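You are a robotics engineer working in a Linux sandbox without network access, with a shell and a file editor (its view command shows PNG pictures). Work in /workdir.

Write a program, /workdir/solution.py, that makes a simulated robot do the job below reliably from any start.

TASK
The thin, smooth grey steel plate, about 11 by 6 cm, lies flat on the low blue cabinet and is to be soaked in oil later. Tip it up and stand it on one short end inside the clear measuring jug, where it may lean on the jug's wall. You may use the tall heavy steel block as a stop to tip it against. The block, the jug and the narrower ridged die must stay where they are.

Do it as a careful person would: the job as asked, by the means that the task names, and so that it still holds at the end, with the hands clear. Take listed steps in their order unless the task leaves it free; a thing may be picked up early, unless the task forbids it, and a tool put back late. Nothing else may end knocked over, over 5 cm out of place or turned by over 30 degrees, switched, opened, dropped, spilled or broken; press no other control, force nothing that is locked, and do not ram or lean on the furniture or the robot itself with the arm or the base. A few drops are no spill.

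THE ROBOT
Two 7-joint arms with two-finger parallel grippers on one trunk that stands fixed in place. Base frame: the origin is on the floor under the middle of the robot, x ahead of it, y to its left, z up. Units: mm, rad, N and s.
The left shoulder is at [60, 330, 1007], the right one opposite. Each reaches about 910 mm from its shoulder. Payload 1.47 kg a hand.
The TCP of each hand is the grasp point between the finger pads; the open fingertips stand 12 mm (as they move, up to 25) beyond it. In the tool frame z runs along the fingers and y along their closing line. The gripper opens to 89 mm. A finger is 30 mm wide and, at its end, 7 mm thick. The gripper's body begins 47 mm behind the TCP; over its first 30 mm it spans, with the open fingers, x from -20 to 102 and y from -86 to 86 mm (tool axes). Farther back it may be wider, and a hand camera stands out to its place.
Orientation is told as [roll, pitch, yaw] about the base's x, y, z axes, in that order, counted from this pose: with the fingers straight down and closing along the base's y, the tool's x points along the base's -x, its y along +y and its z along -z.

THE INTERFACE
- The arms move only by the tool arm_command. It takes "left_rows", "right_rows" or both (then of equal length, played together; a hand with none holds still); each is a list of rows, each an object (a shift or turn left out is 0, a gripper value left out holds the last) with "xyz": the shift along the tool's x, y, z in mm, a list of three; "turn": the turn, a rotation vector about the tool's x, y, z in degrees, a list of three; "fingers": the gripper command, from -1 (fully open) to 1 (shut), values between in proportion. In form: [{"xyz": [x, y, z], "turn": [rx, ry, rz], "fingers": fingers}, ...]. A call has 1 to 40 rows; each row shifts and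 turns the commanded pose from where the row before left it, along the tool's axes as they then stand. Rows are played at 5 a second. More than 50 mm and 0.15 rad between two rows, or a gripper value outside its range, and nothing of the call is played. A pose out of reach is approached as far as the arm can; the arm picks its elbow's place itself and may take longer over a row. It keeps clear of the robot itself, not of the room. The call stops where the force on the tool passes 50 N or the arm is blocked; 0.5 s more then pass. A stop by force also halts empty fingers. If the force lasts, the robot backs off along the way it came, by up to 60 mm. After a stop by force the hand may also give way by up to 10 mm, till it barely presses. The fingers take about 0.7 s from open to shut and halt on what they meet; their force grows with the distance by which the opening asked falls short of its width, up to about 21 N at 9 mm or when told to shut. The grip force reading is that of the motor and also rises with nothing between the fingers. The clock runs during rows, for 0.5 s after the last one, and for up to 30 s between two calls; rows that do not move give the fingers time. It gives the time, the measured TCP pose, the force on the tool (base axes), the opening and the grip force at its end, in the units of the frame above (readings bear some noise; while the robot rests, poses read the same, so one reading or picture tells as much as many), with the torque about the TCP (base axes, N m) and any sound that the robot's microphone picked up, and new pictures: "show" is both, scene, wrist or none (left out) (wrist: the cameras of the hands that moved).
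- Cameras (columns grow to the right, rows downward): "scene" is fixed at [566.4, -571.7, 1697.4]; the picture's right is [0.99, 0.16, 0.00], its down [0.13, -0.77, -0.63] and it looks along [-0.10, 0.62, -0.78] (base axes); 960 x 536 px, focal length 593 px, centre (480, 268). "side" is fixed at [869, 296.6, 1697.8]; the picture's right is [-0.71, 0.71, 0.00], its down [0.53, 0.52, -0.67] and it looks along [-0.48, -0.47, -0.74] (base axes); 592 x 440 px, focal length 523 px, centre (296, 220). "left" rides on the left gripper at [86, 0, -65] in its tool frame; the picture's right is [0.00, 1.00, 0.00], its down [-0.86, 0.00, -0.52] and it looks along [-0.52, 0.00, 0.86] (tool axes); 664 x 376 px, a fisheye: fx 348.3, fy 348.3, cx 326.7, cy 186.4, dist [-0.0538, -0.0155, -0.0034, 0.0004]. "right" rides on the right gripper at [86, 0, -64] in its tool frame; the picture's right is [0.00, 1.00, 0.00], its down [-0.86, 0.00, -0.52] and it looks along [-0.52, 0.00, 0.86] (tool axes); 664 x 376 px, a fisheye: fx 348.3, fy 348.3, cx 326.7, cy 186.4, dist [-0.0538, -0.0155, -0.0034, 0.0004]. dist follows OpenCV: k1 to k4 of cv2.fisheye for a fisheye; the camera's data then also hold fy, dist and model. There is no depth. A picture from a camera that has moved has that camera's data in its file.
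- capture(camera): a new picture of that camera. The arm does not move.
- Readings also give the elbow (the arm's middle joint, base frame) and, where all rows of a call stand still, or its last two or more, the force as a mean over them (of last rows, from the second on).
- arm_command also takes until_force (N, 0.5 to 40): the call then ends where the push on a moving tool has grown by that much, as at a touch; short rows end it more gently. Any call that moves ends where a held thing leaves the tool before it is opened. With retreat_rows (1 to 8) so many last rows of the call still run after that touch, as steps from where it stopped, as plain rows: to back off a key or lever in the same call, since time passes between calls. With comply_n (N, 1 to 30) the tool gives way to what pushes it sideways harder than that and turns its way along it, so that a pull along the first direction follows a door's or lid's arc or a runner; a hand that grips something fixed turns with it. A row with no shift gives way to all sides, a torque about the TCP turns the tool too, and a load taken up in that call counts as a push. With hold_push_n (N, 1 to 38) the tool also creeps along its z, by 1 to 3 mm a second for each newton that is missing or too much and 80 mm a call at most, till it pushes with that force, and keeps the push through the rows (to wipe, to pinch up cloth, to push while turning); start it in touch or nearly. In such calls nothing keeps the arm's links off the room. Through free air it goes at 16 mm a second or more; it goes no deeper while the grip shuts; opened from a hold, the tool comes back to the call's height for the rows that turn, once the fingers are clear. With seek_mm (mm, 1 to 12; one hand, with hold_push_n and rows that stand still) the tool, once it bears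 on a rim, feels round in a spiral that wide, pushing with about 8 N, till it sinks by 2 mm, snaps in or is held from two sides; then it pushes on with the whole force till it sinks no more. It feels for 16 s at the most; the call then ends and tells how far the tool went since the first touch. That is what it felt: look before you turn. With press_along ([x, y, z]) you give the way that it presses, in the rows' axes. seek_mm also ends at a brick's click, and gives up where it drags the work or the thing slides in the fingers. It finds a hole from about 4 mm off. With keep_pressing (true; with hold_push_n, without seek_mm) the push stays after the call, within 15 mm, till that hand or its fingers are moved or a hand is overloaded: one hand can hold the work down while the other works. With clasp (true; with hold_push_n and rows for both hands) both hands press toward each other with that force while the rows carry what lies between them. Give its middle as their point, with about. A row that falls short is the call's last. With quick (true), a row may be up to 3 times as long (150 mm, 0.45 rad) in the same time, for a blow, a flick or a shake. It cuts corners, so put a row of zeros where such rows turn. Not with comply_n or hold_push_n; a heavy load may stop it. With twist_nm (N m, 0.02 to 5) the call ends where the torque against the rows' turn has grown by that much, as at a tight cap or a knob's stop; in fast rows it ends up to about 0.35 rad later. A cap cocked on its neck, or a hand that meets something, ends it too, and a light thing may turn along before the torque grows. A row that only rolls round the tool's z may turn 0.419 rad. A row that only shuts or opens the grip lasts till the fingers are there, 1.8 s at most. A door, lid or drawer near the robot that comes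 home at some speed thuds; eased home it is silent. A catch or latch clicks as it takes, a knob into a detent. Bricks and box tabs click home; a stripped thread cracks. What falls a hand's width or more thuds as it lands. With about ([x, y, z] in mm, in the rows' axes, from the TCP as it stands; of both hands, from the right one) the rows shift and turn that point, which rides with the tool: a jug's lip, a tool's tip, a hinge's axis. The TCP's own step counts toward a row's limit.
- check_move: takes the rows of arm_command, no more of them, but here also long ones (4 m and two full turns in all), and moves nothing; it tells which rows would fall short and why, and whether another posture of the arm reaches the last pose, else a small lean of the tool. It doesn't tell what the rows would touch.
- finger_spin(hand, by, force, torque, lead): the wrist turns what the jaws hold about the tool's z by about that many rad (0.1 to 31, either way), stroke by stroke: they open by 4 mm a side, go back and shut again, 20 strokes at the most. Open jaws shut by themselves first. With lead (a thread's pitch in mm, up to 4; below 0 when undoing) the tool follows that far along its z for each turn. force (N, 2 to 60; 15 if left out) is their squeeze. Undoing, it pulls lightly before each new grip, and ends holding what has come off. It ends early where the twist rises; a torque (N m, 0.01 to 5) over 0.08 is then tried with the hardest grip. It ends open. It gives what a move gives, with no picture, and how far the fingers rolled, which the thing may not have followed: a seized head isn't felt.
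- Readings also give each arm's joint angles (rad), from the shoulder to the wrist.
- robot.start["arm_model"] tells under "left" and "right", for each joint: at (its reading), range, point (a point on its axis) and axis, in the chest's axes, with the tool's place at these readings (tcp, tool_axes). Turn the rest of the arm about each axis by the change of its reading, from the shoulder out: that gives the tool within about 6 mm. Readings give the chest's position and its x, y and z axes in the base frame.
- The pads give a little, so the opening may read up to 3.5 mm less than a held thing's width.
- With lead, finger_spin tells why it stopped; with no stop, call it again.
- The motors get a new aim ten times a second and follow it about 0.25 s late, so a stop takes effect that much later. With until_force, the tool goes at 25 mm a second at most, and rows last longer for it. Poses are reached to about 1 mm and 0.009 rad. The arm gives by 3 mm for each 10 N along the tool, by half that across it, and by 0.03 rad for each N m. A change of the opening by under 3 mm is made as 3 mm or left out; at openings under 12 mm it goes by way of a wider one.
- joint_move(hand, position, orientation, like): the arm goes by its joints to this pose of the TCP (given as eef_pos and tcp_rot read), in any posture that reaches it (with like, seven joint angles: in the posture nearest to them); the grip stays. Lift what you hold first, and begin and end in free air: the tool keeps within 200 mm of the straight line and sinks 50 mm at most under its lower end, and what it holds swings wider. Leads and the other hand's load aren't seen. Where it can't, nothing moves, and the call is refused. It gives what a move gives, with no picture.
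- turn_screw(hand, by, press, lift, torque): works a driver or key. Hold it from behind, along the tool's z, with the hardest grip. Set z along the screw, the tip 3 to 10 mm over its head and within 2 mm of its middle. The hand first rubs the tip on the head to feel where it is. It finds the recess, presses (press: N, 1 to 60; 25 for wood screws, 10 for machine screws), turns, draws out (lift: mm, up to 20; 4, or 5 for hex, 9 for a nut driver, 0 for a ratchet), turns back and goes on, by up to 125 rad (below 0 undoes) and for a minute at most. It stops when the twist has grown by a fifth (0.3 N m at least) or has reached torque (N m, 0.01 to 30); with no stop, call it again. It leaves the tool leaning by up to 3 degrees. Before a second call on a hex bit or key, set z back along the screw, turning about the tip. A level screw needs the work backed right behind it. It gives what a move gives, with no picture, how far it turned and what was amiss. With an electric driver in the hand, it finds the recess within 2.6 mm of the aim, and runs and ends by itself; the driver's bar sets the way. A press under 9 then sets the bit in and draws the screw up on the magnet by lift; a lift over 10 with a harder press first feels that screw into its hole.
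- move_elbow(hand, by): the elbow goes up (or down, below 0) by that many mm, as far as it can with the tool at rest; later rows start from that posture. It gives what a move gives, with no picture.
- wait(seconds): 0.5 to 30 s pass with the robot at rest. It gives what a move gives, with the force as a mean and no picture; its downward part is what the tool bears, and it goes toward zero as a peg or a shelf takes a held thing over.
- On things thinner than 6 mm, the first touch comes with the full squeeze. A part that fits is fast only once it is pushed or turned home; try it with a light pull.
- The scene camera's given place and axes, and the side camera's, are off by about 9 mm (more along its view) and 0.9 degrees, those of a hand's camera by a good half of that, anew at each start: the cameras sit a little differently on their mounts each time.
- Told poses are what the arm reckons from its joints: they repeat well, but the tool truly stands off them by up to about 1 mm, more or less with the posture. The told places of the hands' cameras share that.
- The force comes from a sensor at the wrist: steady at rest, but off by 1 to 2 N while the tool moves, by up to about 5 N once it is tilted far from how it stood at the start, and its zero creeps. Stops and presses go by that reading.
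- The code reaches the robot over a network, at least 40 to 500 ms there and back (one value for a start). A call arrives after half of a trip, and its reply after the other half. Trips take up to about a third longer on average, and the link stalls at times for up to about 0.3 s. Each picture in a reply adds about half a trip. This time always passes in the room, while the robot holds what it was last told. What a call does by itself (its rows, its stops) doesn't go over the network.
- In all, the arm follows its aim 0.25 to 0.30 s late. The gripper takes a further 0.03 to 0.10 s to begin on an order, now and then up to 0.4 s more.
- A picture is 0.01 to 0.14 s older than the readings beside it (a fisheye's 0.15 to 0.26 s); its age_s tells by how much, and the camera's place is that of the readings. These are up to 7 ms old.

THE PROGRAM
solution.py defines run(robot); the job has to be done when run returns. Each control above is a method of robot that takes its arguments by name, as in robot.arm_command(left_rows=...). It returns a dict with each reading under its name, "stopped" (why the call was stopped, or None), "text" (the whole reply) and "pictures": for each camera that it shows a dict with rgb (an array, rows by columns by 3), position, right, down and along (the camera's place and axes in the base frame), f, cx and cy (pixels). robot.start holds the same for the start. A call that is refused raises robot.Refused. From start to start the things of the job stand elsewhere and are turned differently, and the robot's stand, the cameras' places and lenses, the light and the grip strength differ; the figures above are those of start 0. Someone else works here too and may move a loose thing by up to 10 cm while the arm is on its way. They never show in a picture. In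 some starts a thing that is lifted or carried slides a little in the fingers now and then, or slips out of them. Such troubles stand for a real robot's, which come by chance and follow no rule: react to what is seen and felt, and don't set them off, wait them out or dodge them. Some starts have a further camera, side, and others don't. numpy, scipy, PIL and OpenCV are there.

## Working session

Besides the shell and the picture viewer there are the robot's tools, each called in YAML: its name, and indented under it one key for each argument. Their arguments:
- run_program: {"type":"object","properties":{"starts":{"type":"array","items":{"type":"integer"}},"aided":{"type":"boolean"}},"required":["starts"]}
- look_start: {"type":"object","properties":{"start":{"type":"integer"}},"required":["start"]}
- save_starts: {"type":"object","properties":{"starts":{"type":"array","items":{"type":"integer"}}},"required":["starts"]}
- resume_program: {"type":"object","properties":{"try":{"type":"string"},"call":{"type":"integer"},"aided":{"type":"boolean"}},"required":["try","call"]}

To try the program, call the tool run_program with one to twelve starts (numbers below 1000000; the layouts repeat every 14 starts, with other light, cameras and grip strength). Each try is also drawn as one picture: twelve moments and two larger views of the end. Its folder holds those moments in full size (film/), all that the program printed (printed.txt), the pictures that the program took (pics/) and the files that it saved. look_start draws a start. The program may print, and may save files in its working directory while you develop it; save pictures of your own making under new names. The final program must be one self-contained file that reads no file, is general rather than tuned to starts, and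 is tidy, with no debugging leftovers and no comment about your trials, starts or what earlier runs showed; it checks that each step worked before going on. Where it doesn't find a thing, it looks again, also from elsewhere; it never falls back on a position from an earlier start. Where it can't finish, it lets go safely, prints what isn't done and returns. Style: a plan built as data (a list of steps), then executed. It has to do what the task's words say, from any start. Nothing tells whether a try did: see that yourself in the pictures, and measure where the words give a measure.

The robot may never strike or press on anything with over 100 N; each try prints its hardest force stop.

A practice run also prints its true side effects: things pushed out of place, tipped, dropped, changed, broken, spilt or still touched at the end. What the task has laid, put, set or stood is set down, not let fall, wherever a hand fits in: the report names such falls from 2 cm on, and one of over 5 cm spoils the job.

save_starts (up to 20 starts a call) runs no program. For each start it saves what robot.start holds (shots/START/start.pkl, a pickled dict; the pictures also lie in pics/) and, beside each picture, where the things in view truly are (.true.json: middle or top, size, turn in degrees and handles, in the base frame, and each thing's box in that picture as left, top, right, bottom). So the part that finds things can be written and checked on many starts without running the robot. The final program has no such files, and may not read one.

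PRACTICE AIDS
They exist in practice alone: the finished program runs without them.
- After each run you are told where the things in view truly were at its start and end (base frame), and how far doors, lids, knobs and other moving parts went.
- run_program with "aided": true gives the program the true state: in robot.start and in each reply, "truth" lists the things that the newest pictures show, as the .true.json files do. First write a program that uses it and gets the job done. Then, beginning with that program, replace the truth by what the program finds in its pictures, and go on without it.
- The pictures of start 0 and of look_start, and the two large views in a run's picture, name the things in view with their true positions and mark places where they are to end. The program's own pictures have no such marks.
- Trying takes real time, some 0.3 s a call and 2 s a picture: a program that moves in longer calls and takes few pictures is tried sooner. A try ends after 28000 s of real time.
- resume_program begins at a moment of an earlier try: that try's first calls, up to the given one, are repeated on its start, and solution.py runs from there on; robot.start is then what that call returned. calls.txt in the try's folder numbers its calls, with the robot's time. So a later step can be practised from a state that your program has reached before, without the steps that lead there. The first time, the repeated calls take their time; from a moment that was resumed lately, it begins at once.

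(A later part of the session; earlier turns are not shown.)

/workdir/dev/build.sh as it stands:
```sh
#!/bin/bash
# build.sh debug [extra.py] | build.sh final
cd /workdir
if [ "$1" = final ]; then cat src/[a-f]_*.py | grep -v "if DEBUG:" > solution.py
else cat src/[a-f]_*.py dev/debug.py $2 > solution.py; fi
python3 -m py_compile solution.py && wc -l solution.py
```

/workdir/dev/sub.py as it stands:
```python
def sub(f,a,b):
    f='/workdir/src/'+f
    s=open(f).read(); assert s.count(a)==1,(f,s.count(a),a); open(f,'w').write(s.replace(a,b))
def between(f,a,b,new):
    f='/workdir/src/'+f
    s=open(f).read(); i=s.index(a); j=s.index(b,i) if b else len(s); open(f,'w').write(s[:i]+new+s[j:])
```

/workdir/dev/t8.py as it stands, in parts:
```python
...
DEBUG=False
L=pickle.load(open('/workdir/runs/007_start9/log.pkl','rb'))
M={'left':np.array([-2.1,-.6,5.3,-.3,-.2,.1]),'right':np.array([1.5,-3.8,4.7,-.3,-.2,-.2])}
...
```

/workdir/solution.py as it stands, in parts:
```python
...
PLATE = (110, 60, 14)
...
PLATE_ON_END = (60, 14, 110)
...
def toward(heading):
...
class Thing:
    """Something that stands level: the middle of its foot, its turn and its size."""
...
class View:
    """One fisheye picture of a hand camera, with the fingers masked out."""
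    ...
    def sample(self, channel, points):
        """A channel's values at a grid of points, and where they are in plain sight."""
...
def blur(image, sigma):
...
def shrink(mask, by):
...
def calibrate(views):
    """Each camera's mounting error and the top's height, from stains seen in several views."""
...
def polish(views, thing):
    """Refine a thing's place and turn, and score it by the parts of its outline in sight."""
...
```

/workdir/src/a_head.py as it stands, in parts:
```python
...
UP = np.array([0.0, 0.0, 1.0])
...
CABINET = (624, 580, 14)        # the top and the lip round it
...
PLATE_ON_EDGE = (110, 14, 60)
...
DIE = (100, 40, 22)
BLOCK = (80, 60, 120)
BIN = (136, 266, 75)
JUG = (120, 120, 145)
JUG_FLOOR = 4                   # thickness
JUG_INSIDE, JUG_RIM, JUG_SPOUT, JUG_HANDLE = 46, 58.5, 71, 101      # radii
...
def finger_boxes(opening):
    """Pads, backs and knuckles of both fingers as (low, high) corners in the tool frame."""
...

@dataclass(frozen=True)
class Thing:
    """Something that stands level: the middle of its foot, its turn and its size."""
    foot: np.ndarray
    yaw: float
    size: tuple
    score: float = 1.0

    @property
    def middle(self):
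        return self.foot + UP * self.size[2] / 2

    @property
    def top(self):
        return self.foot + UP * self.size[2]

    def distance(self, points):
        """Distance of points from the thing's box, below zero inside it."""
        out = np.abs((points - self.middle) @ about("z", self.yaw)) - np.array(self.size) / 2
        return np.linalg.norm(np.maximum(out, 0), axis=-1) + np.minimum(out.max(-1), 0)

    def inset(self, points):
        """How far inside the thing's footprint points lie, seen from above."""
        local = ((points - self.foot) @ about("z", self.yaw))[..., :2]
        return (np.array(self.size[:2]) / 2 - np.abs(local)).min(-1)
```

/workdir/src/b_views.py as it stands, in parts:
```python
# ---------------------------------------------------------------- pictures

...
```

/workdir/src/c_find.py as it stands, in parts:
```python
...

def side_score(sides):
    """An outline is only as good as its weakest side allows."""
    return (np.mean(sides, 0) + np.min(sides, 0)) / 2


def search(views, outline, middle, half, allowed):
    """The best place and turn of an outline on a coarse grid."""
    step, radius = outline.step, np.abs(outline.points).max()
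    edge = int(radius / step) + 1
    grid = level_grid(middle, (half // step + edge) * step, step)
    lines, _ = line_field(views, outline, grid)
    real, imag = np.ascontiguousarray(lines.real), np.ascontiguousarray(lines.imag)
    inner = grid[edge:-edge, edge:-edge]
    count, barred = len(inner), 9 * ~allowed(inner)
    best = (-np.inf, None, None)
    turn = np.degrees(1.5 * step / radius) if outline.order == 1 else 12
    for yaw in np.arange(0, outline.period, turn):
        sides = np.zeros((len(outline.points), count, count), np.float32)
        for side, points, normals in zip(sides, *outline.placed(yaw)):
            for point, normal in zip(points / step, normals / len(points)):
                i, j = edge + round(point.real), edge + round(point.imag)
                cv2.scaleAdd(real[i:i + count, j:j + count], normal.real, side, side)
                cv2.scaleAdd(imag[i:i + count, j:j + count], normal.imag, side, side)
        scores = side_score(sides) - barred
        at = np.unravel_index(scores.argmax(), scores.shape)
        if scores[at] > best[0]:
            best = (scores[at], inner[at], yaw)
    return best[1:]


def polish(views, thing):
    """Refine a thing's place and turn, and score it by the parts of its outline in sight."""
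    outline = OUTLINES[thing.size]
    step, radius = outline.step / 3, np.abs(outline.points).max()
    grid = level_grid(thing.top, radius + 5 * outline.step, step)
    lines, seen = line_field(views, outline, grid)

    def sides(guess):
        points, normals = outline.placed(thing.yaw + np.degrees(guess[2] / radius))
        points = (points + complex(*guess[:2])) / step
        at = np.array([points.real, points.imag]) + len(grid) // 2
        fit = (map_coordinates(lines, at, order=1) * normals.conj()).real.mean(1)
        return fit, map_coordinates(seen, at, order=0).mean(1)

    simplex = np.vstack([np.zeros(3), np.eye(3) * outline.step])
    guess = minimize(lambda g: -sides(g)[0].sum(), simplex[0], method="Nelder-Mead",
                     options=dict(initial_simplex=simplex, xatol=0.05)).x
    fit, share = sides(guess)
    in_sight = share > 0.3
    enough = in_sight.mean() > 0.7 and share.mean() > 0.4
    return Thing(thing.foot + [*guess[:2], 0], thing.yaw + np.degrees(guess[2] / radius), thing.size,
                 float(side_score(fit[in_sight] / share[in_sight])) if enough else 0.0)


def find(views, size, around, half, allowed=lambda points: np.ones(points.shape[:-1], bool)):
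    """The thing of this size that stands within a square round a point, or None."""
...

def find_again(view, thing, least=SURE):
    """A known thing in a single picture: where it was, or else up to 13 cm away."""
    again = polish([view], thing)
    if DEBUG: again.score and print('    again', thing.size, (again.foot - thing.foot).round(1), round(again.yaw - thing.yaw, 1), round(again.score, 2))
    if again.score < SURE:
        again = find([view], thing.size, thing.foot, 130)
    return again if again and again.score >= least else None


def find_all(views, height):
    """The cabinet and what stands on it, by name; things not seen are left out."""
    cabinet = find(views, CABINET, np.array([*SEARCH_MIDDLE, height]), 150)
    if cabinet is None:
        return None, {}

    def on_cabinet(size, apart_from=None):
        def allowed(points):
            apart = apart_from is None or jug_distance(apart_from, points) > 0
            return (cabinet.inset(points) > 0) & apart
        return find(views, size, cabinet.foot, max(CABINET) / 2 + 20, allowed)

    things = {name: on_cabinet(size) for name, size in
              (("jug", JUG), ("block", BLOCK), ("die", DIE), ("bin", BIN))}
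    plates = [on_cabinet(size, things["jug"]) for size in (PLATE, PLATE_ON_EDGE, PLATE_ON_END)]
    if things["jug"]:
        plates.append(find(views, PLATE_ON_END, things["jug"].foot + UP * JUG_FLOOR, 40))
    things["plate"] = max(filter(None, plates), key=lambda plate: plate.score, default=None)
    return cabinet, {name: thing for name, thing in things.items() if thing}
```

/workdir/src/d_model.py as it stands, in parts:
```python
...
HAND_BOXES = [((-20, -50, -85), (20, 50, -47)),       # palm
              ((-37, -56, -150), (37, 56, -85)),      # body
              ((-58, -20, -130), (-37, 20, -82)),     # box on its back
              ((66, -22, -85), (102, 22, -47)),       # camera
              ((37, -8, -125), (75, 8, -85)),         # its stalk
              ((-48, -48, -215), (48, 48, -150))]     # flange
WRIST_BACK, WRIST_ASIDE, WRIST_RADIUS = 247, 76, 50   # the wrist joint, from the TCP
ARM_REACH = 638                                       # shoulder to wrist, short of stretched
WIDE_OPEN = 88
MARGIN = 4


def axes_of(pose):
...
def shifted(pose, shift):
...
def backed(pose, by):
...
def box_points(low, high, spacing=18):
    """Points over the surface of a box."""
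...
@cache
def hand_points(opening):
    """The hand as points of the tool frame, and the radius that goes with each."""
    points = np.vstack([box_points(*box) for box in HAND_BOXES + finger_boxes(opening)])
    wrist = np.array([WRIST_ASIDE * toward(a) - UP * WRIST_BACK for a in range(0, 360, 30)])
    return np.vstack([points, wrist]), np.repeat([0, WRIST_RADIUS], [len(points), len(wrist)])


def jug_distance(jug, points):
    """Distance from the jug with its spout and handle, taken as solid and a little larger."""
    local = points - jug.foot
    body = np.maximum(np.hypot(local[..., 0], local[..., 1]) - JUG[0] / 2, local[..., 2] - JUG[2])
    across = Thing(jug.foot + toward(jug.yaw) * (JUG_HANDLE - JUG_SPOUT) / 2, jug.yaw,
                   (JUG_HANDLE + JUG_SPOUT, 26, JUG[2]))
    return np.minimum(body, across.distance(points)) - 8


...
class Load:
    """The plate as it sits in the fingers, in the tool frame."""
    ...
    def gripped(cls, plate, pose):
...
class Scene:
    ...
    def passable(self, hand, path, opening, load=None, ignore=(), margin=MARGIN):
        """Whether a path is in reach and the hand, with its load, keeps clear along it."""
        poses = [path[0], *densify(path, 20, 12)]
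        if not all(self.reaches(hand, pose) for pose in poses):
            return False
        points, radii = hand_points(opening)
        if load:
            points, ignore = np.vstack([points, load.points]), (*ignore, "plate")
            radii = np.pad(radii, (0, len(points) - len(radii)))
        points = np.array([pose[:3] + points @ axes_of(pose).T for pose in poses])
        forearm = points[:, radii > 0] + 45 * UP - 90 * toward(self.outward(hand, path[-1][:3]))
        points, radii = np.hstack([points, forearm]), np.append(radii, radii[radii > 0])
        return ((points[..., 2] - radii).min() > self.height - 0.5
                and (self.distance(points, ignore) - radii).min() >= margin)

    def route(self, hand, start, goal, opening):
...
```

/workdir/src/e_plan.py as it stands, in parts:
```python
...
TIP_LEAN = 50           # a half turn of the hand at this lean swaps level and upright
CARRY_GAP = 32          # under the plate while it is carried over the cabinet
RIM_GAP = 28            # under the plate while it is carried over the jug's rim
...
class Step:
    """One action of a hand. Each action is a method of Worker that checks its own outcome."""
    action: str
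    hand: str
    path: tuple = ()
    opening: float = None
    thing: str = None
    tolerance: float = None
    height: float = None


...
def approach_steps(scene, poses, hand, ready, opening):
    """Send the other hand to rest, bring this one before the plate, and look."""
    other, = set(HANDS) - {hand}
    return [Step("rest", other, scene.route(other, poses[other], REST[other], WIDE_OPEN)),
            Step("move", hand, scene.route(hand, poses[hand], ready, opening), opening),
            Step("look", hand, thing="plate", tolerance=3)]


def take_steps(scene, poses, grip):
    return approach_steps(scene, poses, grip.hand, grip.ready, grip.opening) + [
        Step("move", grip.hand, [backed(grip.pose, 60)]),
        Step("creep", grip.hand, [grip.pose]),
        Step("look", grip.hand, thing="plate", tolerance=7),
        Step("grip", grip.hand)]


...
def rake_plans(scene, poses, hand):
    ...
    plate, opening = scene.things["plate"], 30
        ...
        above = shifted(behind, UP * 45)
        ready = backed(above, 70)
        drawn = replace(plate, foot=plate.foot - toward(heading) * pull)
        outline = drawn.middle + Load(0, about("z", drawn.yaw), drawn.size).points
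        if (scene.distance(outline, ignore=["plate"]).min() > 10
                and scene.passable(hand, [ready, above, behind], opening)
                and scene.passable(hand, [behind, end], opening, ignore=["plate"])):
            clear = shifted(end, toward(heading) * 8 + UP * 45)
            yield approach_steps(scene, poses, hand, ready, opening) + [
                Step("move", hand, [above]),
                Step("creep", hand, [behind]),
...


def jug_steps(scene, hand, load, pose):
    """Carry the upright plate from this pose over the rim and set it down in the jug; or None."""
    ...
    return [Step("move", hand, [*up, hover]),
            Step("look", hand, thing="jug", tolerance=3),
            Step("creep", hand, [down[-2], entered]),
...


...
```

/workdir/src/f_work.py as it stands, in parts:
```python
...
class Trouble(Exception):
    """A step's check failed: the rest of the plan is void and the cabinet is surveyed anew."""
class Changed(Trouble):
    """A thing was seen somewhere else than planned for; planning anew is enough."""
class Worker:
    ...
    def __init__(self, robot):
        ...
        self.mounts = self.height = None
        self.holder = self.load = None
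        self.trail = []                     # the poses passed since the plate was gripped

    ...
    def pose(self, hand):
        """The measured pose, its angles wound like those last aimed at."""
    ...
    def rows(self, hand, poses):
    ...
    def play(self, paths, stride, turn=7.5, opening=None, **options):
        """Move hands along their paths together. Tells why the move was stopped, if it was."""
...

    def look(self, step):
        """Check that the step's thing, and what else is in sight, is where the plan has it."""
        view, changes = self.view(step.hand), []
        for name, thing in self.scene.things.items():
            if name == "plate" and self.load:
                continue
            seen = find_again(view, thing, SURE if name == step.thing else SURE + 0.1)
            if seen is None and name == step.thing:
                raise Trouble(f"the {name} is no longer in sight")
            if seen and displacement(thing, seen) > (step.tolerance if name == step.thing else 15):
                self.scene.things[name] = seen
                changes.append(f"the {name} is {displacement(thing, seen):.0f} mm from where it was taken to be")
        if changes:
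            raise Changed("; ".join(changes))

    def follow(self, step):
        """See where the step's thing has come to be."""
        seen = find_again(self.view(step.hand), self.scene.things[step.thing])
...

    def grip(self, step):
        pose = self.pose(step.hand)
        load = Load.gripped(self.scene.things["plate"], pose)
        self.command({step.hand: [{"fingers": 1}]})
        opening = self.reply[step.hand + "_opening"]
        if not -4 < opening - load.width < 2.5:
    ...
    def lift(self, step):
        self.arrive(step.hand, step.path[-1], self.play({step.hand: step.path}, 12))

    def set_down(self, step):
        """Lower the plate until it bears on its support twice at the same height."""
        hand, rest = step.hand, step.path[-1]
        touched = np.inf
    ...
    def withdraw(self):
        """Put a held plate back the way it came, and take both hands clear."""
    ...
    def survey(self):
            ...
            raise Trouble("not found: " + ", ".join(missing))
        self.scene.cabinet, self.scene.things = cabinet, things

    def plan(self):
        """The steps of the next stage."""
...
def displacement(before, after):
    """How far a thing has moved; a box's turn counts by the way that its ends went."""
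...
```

```bash
cd /workdir && cat > dev/debug.py <<'E'

import pickle, time, builtins
DEBUG = True
LOG, TEXT = [], []
def print(*a):
    line = ' '.join(str(x) for x in a)
    TEXT.append(line)
    if not line.startswith(' '): builtins.print(line[:150])
def debug_reply(w, rows, options):
    r = w.reply
    LOG.append((list(rows), options, r))
    for h in rows:
        t = {o['name']: o for o in r.get('truth') or []}.get('steel plate') if options.get('show') else None
        print('   >', r['time'], h[0], len(rows[h]), r[h + '_eef_pos'], 'F', r[h + '_wrist_force'], 'op', r[h + '_opening'], 'q', np.round(r[h + '_joint angles'], 1).tolist(), (r['stopped'] or '')[:70], (t['centre'], t['yaw'], t['tilt']) if t else '', [l for l in r['text'].split('\n') if 'sound' in l or 'hear' in l] or '')
_run = run
def run(robot):
    LOG.clear(); TEXT.clear(); LOG.append((['left', 'right'], {'show': 'start'}, robot.start))
    try:
        _run(robot)
    finally:
        pickle.dump(LOG, open('log.pkl', 'wb'))
        open('debug.txt', 'w').write('\n'.join(TEXT) + '\n')
E
cat > dev/sheet.py <<'E'
"""sheet.py run:t0:t1 ... -> dev/v.png with the wrist pictures between those times"""
import pickle,cv2,numpy as np,sys,glob
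ims=[]
for a in sys.argv[1:]:
    d,t0,t1=a.split(':'); L=pickle.load(open('/workdir/runs/%s/log.pkl'%d,'rb'))
    for hs,o,r in L:
        if o.get('show') and float(t0)<=r['time']<=float(t1):
            for h in hs:
                if h in r['pictures']:
                    im=r['pictures'][h]['rgb'][...,::-1].copy(); cv2.putText(im,'%s %s %.1f'%(d,h,r['time']),(5,20),0,0.6,(0,255,255),2); ims.append(im)
ims=ims[:8]
if len(ims)%2: ims.append(ims[0]*0)
cv2.imwrite('/workdir/dev/v.png',np.vstack([np.hstack(ims[i:i+2]) for i in range(0,len(ims),2)]))
E
python3 dev/sheet.py 008_start9:307:308 008_start12:311:312 008_start6:374:375 008_start0:80:105; for s in 9 12 6 0; do grep -h "Looking\|Planning" runs/008_start$s/printed.txt | head -5; echo; done
```

```text
Looking again: the plate is no longer in sight.
Looking again: the plate is no longer in sight.
Looking again: the plate is no longer in sight.
Looking again: the plate is no longer in sight.
Looking again: the plate is no longer in sight.

Looking again: the plate is no longer in sight.
Looking again: the plate is no longer in sight.
Looking again: the plate is no longer in sight.
Looking again: the plate is no longer in sight.
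Looking again: the plate is no longer in sight.

Planning anew: the bin is 18 mm from where it was taken to be.
Looking again: the plate is not in sight where it was left.
Looking again: the plate is no longer in sight.
Looking again: the plate is no longer in sight.
Looking again: the plate is no longer in sight.
```

View /workdir/dev/v.png

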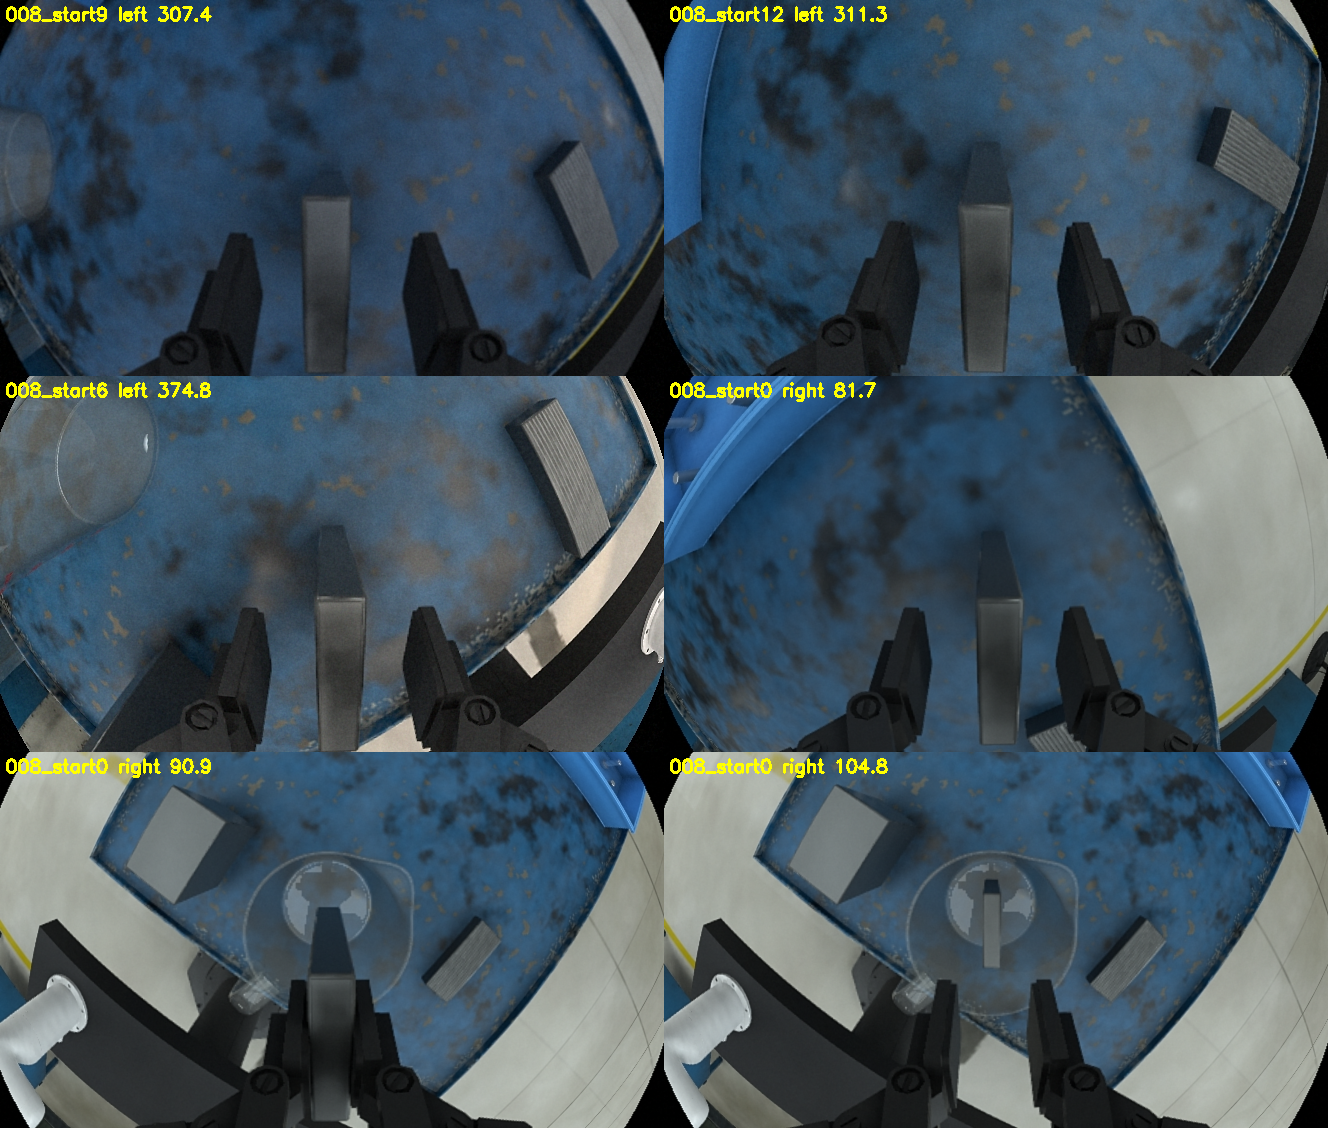

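```bash
cd /workdir && cat > dev/logs.py <<'E'
import pickle,sys,glob,re,os
exec(open('/workdir/solution.py').read())
import builtins; print=builtins.print
DEBUG=False
def load(d):
    d='/workdir/runs/'+d if not d.startswith('/') else d
    L=pickle.load(open(d+'/log.pkl','rb'))
    f=d+'/calib.pkl'
    if not os.path.exists(f):
        shots=[(hs,r) for hs,o,r in L if o.get('show')][:4]
        pickle.dump(calibrate([View(r,h) for hs,r in shots for h in hs]),open(f,'wb'))
    return (L,*pickle.load(open(f,'rb')))
def true_plate(r,hgt):
    T={t['name']:t for t in r.get('truth') or []}.get('steel plate')
    if not T: return None
    size=PLATE if T['tilt']<10 else PLATE_ON_END
    if T['centre'][2]>905: return None
    return Thing(np.array([*T['centre'][:2],hgt+T['centre'][2]-size[2]/2-840]),T['yaw']+(0 if size==PLATE else 90),size)
E
cat > dev/t10.py <<'E'
exec(open('/workdir/dev/logs.py').read())
signed=line_field
def unsigned(views, outline, grid):
    step = grid[1, 0, 0] - grid[0, 0, 0]
    sigma = max(1.0, SIG / step)
    total, weights = 0, 0
    for view in views:
        values, seen = view.sample(outline.channel, grid)
        dx, dy = np.gradient(blur(values, sigma))
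        l=((dx + 1j * dy) * sigma)**2
        lines, usual = blur(l.real,sigma)+1j*blur(l.imag,sigma), US**2
        ray = view.place - grid
        weight = shrink(seen, 1) * np.maximum(ray[..., 2], 0) / (ray ** 2).sum(-1)
        total, weights = total + weight * lines / np.hypot(np.abs(lines), usual), weights + weight
    return (total / np.maximum(weights, 1e-9)).astype(np.complex64), weights > 0
O1=dict(OUTLINES); O2={k:replace(o,order=2) for k,o in O1.items()}
rng=np.random.default_rng(0)
for d,t0,t1 in (('007_start9',20,70),('008_start9',20,80),('008_start12',20,110),('008_start6',20,140),('008_start0',20,110)):
    L,M,hgt=load(d)
    for hs,o,r in L:
        if o.get('show') and len(hs)==1 and t0<r['time']<t1:
            th=true_plate(r,hgt)
            if not th: continue
            v=View(r,hs[0],M[hs[0]]); out=[]
            if th.size==PLATE_ON_END:
                OUTLINES=O1; line_field=signed
                th=max((polish([v],replace(th,yaw=th.yaw+a)) for a in range(0,180,15)),key=lambda p:p.score-0.03*np.linalg.norm(p.foot-th.foot)); th=replace(true_plate(r,hgt),yaw=th.yaw)
            for line_field,OUTLINES,SIG,US in ((signed,O1,0,0),(unsigned,O2,0.7,0.02),(unsigned,O2,1.0,0.03)):
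                p=polish([v],th)
                fal=[polish([v],replace(th,foot=th.foot+toward(th.yaw+a)*s)) for a in (0,90,180,270) for s in (15,30,60)]
                fal=max([f.score for f in fal if np.linalg.norm(f.foot-th.foot)>6] or [0])
                out.append('%.2f %s f%.2f'%(p.score,(p.foot-th.foot)[:2].round(1),fal))
            print(d[4:],r['time'],hs[0][0],th.size[2],*out,sep=' | ')
E
dev/build.sh debug; python3 dev/t10.py
```

```text
1129 solution.py
start9 | 25.7 | r | 14 | 0.97 [ 1. -1.] f0.25 | 0.99 [ 1.2 -1. ] f0.25 | 0.99 [ 1.2 -1. ] f0.24
start9 | 31.6 | r | 14 | 0.98 [ 1.  -1.3] f0.38 | 0.99 [ 1.  -0.7] f0.34 | 0.99 [ 1.6 -0.7] f0.29
start9 | 59.5 | l | 110 | 0.89 [2.3 0.1] f0.31 | 0.88 [1.7 0.2] f0.24 | 0.87 [1.7 0.2] f0.22
start9 | 62.6 | l | 110 | 0.86 [2.4 0.1] f0.34 | 0.85 [2.1 0.6] f0.30 | 0.83 [1.8 0.3] f0.31
start9 | 68.6 | l | 110 | 0.73 [ 2.8 -0.7] f0.32 | 0.83 [ 3.1 -0.7] f0.18 | 0.81 [ 3.  -0.7] f0.20
start9 | 25.2 | r | 14 | 0.97 [ 1.  -0.7] f0.25 | 0.99 [ 0.9 -0.2] f0.24 | 0.99 [ 1.7 -0.7] f0.20
start9 | 31.3 | r | 14 | 0.97 [ 0.4 -0.9] f0.39 | 0.99 [ 1.4 -0.4] f0.33 | 0.99 [ 1.6 -0.1] f0.30
start9 | 57.8 | l | 110 | 0.90 [ 2.3 -0.1] f0.34 | 0.88 [ 2.  -0.2] f0.22 | 0.86 [ 2.  -0.2] f0.25
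start9 | 63.7 | l | 110 | 0.52 [ 4.2 -1.6] f0.34 | 0.90 [3.2 0.1] f0.19 | 0.83 [3.4 0. ] f0.28
start12 | 24.0 | l | 14 | 0.97 [2.4 0.9] f0.26 | 0.99 [2.3 0.7] f0.20 | 0.99 [2.2 0.7] f0.18
start12 | 29.5 | l | 14 | 0.96 [2.9 1.2] f0.45 | 0.98 [4.  0.1] f0.50 | 0.96 [ 3.  -0.7] f0.42
start12 | 47.7 | l | 14 | 0.95 [0.9 3.1] f0.23 | 0.95 [0.2 3.1] f0.19 | 0.96 [0.7 3.2] f0.19
start12 | 53.3 | l | 14 | 0.95 [1.  3.3] f0.37 | 0.99 [1.8 2.9] f0.36 | 0.99 [1.9 3.3] f0.36
start12 | 75.0 | l | 110 | 0.84 [1.7 0.1] f0.24 | 0.82 [ 1.3 -0.1] f0.27 | 0.76 [ 1.3 -0.2] f0.25
start12 | 80.5 | l | 110 | 0.65 [ 1.6 -2.3] f0.53 | 0.63 [ 2.2 -2. ] f0.35 | 0.59 [ 1.9 -2.1] f0.36
start12 | 107.6 | l | 110 | 0.78 [ 0.6 -1.4] f0.28 | 0.74 [ 0.1 -1.6] f0.21 | 0.71 [ 0.1 -1.6] f0.25
start6 | 29.4 | r | 14 | 0.95 [ 1.4 -2.8] f0.46 | 0.91 [ 2.6 -3.2] f0.34 | 0.91 [ 2.1 -4.4] f0.36
start6 | 32.8 | r | 14 | 0.93 [ 1.6 -2.5] f0.39 | 0.91 [ 2.2 -3.6] f0.39 | 0.00 [ 2.  -0.3] f0.39
start6 | 43.0 | r | 14 | 0.93 [ 1.8 -3.1] f0.36 | 0.98 [ 1.6 -3.4] f0.37 | 0.93 [ 2.3 -3.9] f0.34
start6 | 73.1 | r | 14 | 0.96 [ 0.7 -1.9] f0.25 | 0.99 [ 0.8 -2.2] f0.21 | 0.98 [ 0.8 -2.1] f0.20
start6 | 79.2 | r | 14 | 0.96 [-0.  -1.6] f0.48 | 0.99 [ 0.8 -2.3] f0.30 | 0.99 [ 0.7 -2.4] f0.30
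start6 | 99.4 | r | 14 | 0.97 [ 0.7 -2.3] f0.25 | 0.99 [ 0.9 -2.5] f0.20 | 0.99 [ 1.1 -2.1] f0.20
start6 | 105.5 | r | 14 | 0.93 [ 1.9 -2.7] f0.40 | 0.96 [ 1.9 -2.7] f0.34 | 0.96 [ 2.7 -3.5] f0.33
start6 | 133.0 | l | 110 | 0.88 [ 0.6 -0.2] f0.31 | 0.87 [ 0.3 -0.3] f0.20 | 0.87 [ 0.2 -0.4] f0.19
start6 | 139.3 | l | 110 | 0.40 [ 0.9 -1. ] f0.41 | 0.83 [ 0.7 -0.4] f0.32 | 0.74 [ 0.9 -0.1] f0.29
start0 | 25.3 | r | 14 | 0.94 [0.7 0.5] f0.21 | 0.98 [0.9 0.7] f0.21 | 0.96 [0.7 1. ] f0.21
start0 | 31.1 | r | 14 | 0.97 [0.2 0.1] f0.40 | 0.96 [ 1.9 -1.3] f0.40 | 0.98 [ 2.  -1.3] f0.45
start0 | 47.8 | r | 14 | 0.97 [ 0.1 -0.5] f0.26 | 1.00 [ 0.9 -0.2] f0.21 | 0.99 [ 0.6 -0.2] f0.20
start0 | 53.6 | r | 14 | 0.97 [-0.6 -0.9] f0.43 | 0.99 [ 0.1 -1.2] f0.32 | 0.99 [-0.5 -0.8] f0.30
start0 | 75.9 | r | 110 | 0.84 [-0.1 -0.3] f0.39 | 0.75 [-0.4 -0.2] f0.17 | 0.68 [-0.3 -0.3] f0.16
start0 | 81.7 | r | 110 | 0.75 [-0.8 -0.1] f0.38 | 0.81 [-0.5  0.6] f0.25 | 0.77 [-0.8  0.5] f0.36
start0 | 104.8 | r | 110 | 0.74 [-1.1 -0. ] f0.37 | 0.89 [-1.4 -0.7] f0.22 | 0.85 [-1.7 -0.8] f0.26
```

```bash
cd /workdir && grep -v "^    again\|^    find (1[03]\|^    find (8" runs/008_start6/printed.txt | sed -n 22,62p | cut -c1-200; python3 dev/sheet.py 008_start6:29:44
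```

```text
    find (60, 14, 110) [1018.5 -225.2  840.1] 177.2 0.61
  check every row is in reach
 step rest left [[430, 340, 1230, -10, 20, 0]]
   > 21.4 l 8 [429.1, 339.8, 1230.1] F [0.1, 0.0, 0.0] op 88.9 q [2.4, 0.6, -2.8, 1.9, 0.4, 1.5, -0.5]   
   > 25.3 l 0 [429.1, 339.9, 1230.5] F [-0.2, 0.0, -0.3] op 88.9 q [0.5, -0.6, -0.3, 1.9, -0.2, 1.5, -0.0]   
 step move right [[784, -143, 979, 35, 25, 0]]
   > 28.2 r 10 [784.4, -143.4, 979.0] F [0.3, 0.0, -0.2] op 30.8 q [2.8, -0.9, -2.2, 1.1, -0.7, 1.0, -0.1]   
 step look right []
   > 29.4 r 2 [784.4, -143.3, 979.4] F [0.3, -0.1, -0.1] op 30.8 q [2.8, -0.9, -2.2, 1.1, -0.7, 1.0, -0.1]  ([769.0, -151.0, 847.0], 125.0, 0) 
Planning anew: the bin is 18 mm from where it was taken to be.
  check every row is in reach
 step rest left [[430, 340, 1230, -10, 20, 0]]
 step move right [[784, -143, 979, 35, 25, 0]]
   > 31.6 r 3 [784.4, -143.4, 979.4] F [0.4, -0.1, -0.2] op 30.8 q [2.8, -0.9, -2.2, 1.1, -0.7, 1.0, -0.1]   
 step look right []
   > 32.8 r 2 [784.4, -143.4, 979.4] F [0.1, -0.1, -0.2] op 30.8 q [2.8, -0.9, -2.2, 1.1, -0.7, 1.0, -0.1]  ([769.0, -151.0, 847.0], 125.0, 0) 
 step move right [[809, -126, 916, 35, 25, 0]]
   > 34.7 r 4 [808.5, -125.7, 916.0] F [0.5, 0.1, 0.0] op 30.8 q [2.9, -1.1, -2.2, 1.0, -0.7, 0.9, -0.1]   
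 step creep right [[809, -126, 871, 35, 25, 0]]
   > 37.3 r 5 [808.9, -125.7, 870.4] F [-0.1, -0.1, -0.2] op 30.8 q [2.9, -1.1, -2.2, 1.0, -0.8, 0.9, -0.1]   
 step rake right [[774, -150, 871, 35, 25, 0]]
   > 39.8 r 5 [774.3, -149.8, 872.7] F [2.7, 1.2, 2.3] op 30.8 q [2.8, -1.0, -2.2, 1.3, -0.8, 0.7, -0.0]   
 step move right [[756, -162, 979, 35, 25, 0]]
   > 41.8 r 6 [755.5, -162.3, 977.7] F [-0.1, 0.0, -0.2] op 30.8 q [2.7, -0.8, -2.1, 1.3, -0.7, 0.9, -0.1]   
 step follow right []
   > 43.0 r 2 [755.4, -162.3, 977.7] F [0.2, 0.2, -0.1] op 30.8 q [2.7, -0.8, -2.1, 1.3, -0.7, 0.9, -0.1]  ([742.0, -170.0, 847.0], 125.0, 0) 
Looking again: the plate is not in sight where it was left.
 step rest left [[430, 340, 1230, -10, 20, 0]]
 step rest right [[430, -340, 1230, 10, 20, 0]]
   > 46.7 r 13 [430.5, -341.1, 1230.6] F [0.3, 0.0, 0.0] op 30.8 q [1.0, -0.7, -0.6, 1.8, -0.5, 1.6, 0.2]   
   > 50.1 l 13 [599.2, 269.5, 1220.0] F [0.1, 0.2, 0.0] op 88.9 q [1.9, -0.4, -1.8, 1.4, 0.4, 1.4, -1.3]   
   > 50.1 r 13 [601.0, -189.4, 1200.8] F [0.1, 0.0, 0.0] op 88.9 q [2.0, -1.0, -1.3, 1.5, -0.4, 1.2, -0.8]   
   > 51.3 l 2 [599.1, 269.4, 1220.1] F [0.1, -0.2, -0.2] op 88.9 q [1.9, -0.4, -1.8, 1.4, 0.4, 1.4, -1.3]  ([742.0, -170.0, 847.0], 125.0, 0) 
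   > 51.3 r 2 [600.5, -189.6, 1200.9] F [0.4, -0.2, 0.0] op 88.9 q [2.0, -1.0, -1.3, 1.5, -0.4, 1.2, -0.8]  ([742.0, -170.0, 847.0], 125.0, 0) 
   > 54.7 l 12 [700.1, 199.9, 1190.0] F [0.2, 0.0, -0.2] op 88.9 q [2.6, -0.3, -2.1, 1.4, -0.4, 1.0, 0.2]   
   > 54.7 r 12 [679.9, -130.5, 1169.4] F [0.2, -0.1, -0.2] op 88.9 q [2.6, -0.4, -2.0, 1.4, -0.6, 1.0, 0.5]   
   > 56.0 l 2 [700.0, 199.8, 1190.0] F [0.0, 0.1, -0.2] op 88.9 q [2.6, -0.3, -2.1, 1.4, -0.4, 1.0, 0.2]  ([742.0, -170.0, 847.0], 125.0, 0) 
   > 56.0 r 2 [679.8, -130.4, 1169.4] F [0.2, -0.1, -0.2] op 88.9 q [2.5, -0.4, -2.0, 1.4, -0.6, 1.0, 0.5]  ([742.0, -170.0, 847.0], 125.0, 0) 
   > 58.4 l 7 [540.2, 149.5, 1220.0] F [-0.1, 0.2, -0.1] op 88.9 q [2.3, 0.1, -2.1, 1.5, 0.1, 1.4, -0.1]   
   > 58.4 r 7 [539.8, -129.3, 1170.4] F [0.0, 0.1, -0.2] op 88.9 q [1.8, -0.3, -1.2, 1.6, -0.3, 1.3, 0.3]   
   > 59.6 l 2 [540.3, 149.8, 1220.1] F [0.1, 0.1, 0.0] op 88.9 q [2.3, 0.1, -2.1, 1.5, 0.1, 1.4, -0.1]  ([742.0, -170.0, 847.0], 125.0, 0) 
```

View /workdir/dev/v.png

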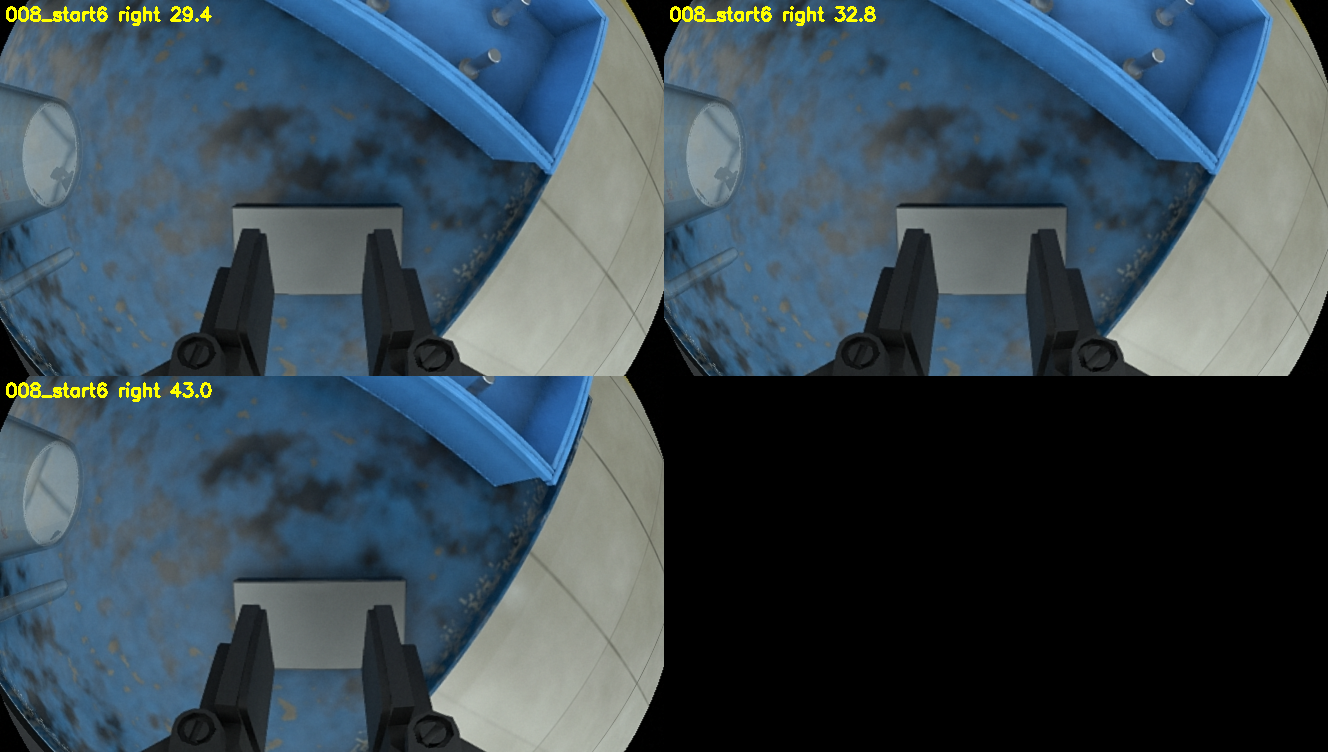

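```bash
cd /workdir && python3 - <<'E'
exec(open('/workdir/dev/sub.py').read())
between('c_find.py','@dataclass(frozen=True)\nclass Outline','def side_score','''@dataclass(frozen=True)
class Outline:
    """The upper outline of a thing. Points and normals are complex, one row for each side."""
    size: tuple
    points: np.ndarray
    normals: np.ndarray
    channel: str
    kind: str               # "step": lighter inside; "edge": either way; "line": a thin light line
    period: float           # the turn after which it looks the same
    step: float             # the grain of the coarse search
    least: float            # the lowest score that counts as seen

    def placed(self, yaw):
        turn = np.exp(1j * np.radians(yaw))
        return self.points * turn, (self.normals * turn) ** (1 if self.kind == "step" else 2)


def box_outline(size, channel, step, least, sides=4):
    """With sides=1 the rectangle is scored as a whole, so that one side may be hidden."""
    outward = np.repeat([1, 1j, -1, -1j], 14).reshape(sides, -1)
    square = outward * (1 + 1j * np.tile(np.linspace(-0.9, 0.9, 14), 4).reshape(sides, -1))
    points = square.real * size[0] / 2 + 1j * square.imag * size[1] / 2
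    return Outline(size, points, -outward, channel, "step", 180, step, least)


def rim_outline():
    """The jug's rim; the handle is at yaw 0 and the spout opposite."""
    angles = np.arange(0, 360, 4.0)
    radii = JUG_RIM + (JUG_SPOUT - JUG_RIM) * np.exp(-((angles - 180) / 17.5) ** 2)
    points = radii * np.exp(1j * np.radians(angles))
    normals = 1j * (np.roll(points, 1) - np.roll(points, -1))
    return Outline(JUG, points[None], (normals / np.abs(normals))[None], "red", "line", 360, 1.5, 0.4)


OUTLINES = {outline.size: outline for outline in (
    box_outline(CABINET, "paint", 5, 0.3, sides=1),
    box_outline(BIN, "paint", 3, 0.5, sides=1),
    box_outline(BLOCK, "steel", 2, 0.35),
    box_outline(DIE, "steel", 2, 0.5),
    box_outline(PLATE, "steel", 2, 0.55),
    box_outline(PLATE_ON_EDGE, "steel", 2, 0.65),
    box_outline(PLATE_ON_END, "steel", 2, 0.7),
    rim_outline())}
SURE = 0.6      # the score that confirms a thing in a single picture


def line_field(views, outline, grid):
    """Strength and direction of the outline's kind of line on a level grid, over all views."""
    step = grid[1, 0, 0] - grid[0, 0, 0]
    sigma = max(1.0, (0.7 if outline.kind == "edge" else 1.3) / step)
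    total, weights = 0, 0
    for view in views:
        values, seen = view.sample(outline.channel, grid)
        dx, dy = np.gradient(blur(values, sigma) * sigma)
        if outline.kind == "step":
            lines, usual = dx + 1j * dy, 0.05
        elif outline.kind == "edge":
            lines, usual = blur(dx * dx - dy * dy, sigma) + 2j * blur(dx * dy, sigma), 0.02 ** 2
        else:
            (dxx, dxy), (_, dyy) = np.gradient(dx), np.gradient(dy)
            lines, usual = (dyy - dxx - 2j * dxy) * sigma, 0.02
        ray = view.place - grid
        weight = shrink(seen, 1) * np.maximum(ray[..., 2], 0) / (ray ** 2).sum(-1)
        total, weights = total + weight * lines / np.hypot(np.abs(lines), usual), weights + weight
    return (total / np.maximum(weights, 1e-9)).astype(np.complex64), weights > 0


''')
sub('c_find.py','if outline.order == 1 else 12','if outline.kind == "step" else 12')
sub('c_find.py','''def polish(views, thing):
    """Refine a thing's place and turn, and score it by the parts of its outline in sight."""
    outline = OUTLINES[thing.size]
''','''def polish(views, thing, **changes):
    """Refine a thing's place and turn, and score it by the parts of its outline in sight."""
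    outline = replace(OUTLINES[thing.size], **changes)
''')
between('c_find.py','def find_again','def find_all','''def find_again(view, thing, least=SURE):
    """A known thing in a single picture: where it was, or else up to 13 cm away; or None."""
    again = polish([view], thing)
    if again.score < SURE and thing.size != JUG:
        again = polish([view], thing, kind="edge")
    if DEBUG: again.score and print('    again', thing.size, (again.foot - thing.foot).round(1), round(again.yaw - thing.yaw, 1), round(again.score, 2))
    if again.score < SURE:
        again = find([view], thing.size, thing.foot, 130)
    return again if again and again.score >= least else None


''')
sub('d_model.py','''        points, radii = hand_points(opening)
        if load:
            points, ignore = np.vstack([points, load.points]), (*ignore, "plate")
            radii = np.pad(radii, (0, len(points) - len(radii)))
        points = np.array([pose[:3] + points @ axes_of(pose).T for pose in poses])
        forearm = points[:, radii > 0] + 45 * UP - 90 * toward(self.outward(hand, path[-1][:3]))
        points, radii = np.hstack([points, forearm]), np.append(radii, radii[radii > 0])
        return ((points[..., 2] - radii).min() > self.height - 0.5
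                and (self.distance(points, ignore) - radii).min() >= margin)
''','''
        def swept(points):
            return np.array([pose[:3] + points @ axes_of(pose).T for pose in poses])

        body, wrist = swept(hand_points(opening)), swept(WRIST)
        forearm = wrist + 45 * UP - 90 * toward(self.outward(hand, path[-1][:3]))
        parts = [(body, 0), (wrist, WRIST_RADIUS), (forearm, WRIST_RADIUS)]
        if load:
            parts, ignore = [*parts, (swept(load.points), SLIDE)], (*ignore, "plate")
        return (body[..., 2].min() > self.height and wrist[..., 2].min() > self.height + WRIST_RADIUS
                and all(self.distance(points, ignore).min() >= radius + margin for points, radius in parts))
''')
between('d_model.py','@cache','def jug_distance','''@cache
def hand_points(opening):
    return np.vstack([box_points(*box) for box in HAND_BOXES + finger_boxes(opening)])


''')
sub('d_model.py','''ARM_REACH = 638                                       # shoulder to wrist, short of stretched
WIDE_OPEN = 88
MARGIN = 4
''','''WRIST = np.array([WRIST_ASIDE * toward(angle) - WRIST_BACK * UP for angle in range(0, 360, 30)])
ARM_REACH = 638                                       # shoulder to wrist, short of stretched
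WIDE_OPEN = 88
MARGIN = 4                                            # kept between the hand and the things
SLIDE = 10                                            # kept besides round a plate that may slide
''')
sub('e_plan.py','CARRY_GAP = 32','CARRY_GAP = 38')
sub('e_plan.py','''        Step("look", grip.hand, thing="plate", tolerance=7),''','''        Step("look", grip.hand),''')
sub('e_plan.py','''Step("look", hand, thing="plate", tolerance=3)''','''Step("look", hand, thing="plate")''')
sub('e_plan.py','''Step("look", hand, thing="jug", tolerance=3)''','''Step("look", hand, thing="jug")''')
sub('e_plan.py','''    tolerance: float = None
''','')
sub('e_plan.py','''        ready = backed(above, 70)
        drawn''','''        clear = shifted(end, toward(heading) * 8 + UP * 45)
        ready, done = (shifted(backed(pose, 80), -toward(heading) * hook) for pose in (above, clear))
        drawn''')
between('e_plan.py','''                and scene.passable(hand, [ready, above, behind], opening)''','def jug_steps','''                and scene.passable(hand, [done, ready, above], WIDE_OPEN)
                and scene.passable(hand, [above, behind], opening)
                and scene.passable(hand, [behind, end, clear, done], opening, ignore=["plate"])):
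            yield approach_steps(scene, poses, hand, ready, WIDE_OPEN) + [
                Step("move", hand, [above], opening),
                Step("creep", hand, [behind]),
                Step("rake", hand, [end]),
                Step("move", hand, [clear]),
                Step("move", hand, [done], WIDE_OPEN),
                Step("follow", hand, thing="plate")]


''')
between('f_work.py','    def look(self, step):','    def follow','''    def look(self, step):
        """Check that the step's thing is where the plan has it, and that no other is seen elsewhere."""
        view, changes = self.view(step.hand), []
        for name, thing in self.scene.things.items():
            if name == "bin" or (name == "plate" and self.load):
                continue
            least, tolerance = (SURE, 3) if name == step.thing else (0.8, 10)
            seen = find_again(view, thing, least)
            if seen is None and name == step.thing:
                raise Trouble(f"the {name} is no longer in sight")
            if seen and displacement(thing, seen) > tolerance:
                self.scene.things[name] = seen
                changes.append(f"the {name} is {displacement(thing, seen):.0f} mm from where it was taken to be")
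        if changes:
            raise Changed("; ".join(changes))

''')
sub('f_work.py','''        load = Load.gripped(self.scene.things["plate"], pose)
''','''        load = Load.gripped(self.scene.things["plate"], pose)
        self.tare = self.reply[step.hand + "_wrist_force"][2]
''')
sub('f_work.py','''        self.holder = self.load = None
        self.trail = []  ''','''        self.holder = self.load = self.tare = None
        self.trail = []  ''')
sub('f_work.py','''self.play({step.hand: step.path}, 12))
''','''self.play({step.hand: step.path}, 12))
        weight = self.tare - self.reply[step.hand + "_wrist_force"][2]
        if not 0.5 < weight / PLATE_WEIGHT < 2:
            raise Trouble(f"the hand bears {weight:.1f} N, which is not the plate's weight")
''')
sub('a_head.py','''JUG_FLOOR = 4 ''','''PLATE_WEIGHT = 7.3
JUG_FLOOR = 4 ''')
sub('f_work.py','''        self.scene.cabinet, self.scene.things = cabinet, things
''','''        self.scene.cabinet, self.scene.things = cabinet, things
        self.withdraw()
''')
E
dev/build.sh debug && time python3 dev/t7.py | cut -c1-200 | grep -v "^[0-9]* | tip"
```

```text
1142 solution.pyTraceback (most recent call last):
  File "/workdir/dev/t7.py", line 33, in <module>
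    for k in sorted(LAY): print(k,*simulate(Scene(SH,*LAY[k])),sep=' | ')
                          ~~~~~^^^^^^^^^^^^^^^^^^^^^^^^^^^^^^^^^^^^^^^^^^
TypeError: print() got an unexpected keyword argument 'sep'

real	0m0.884s
user	0m0.900s
sys	0m0.069s
```

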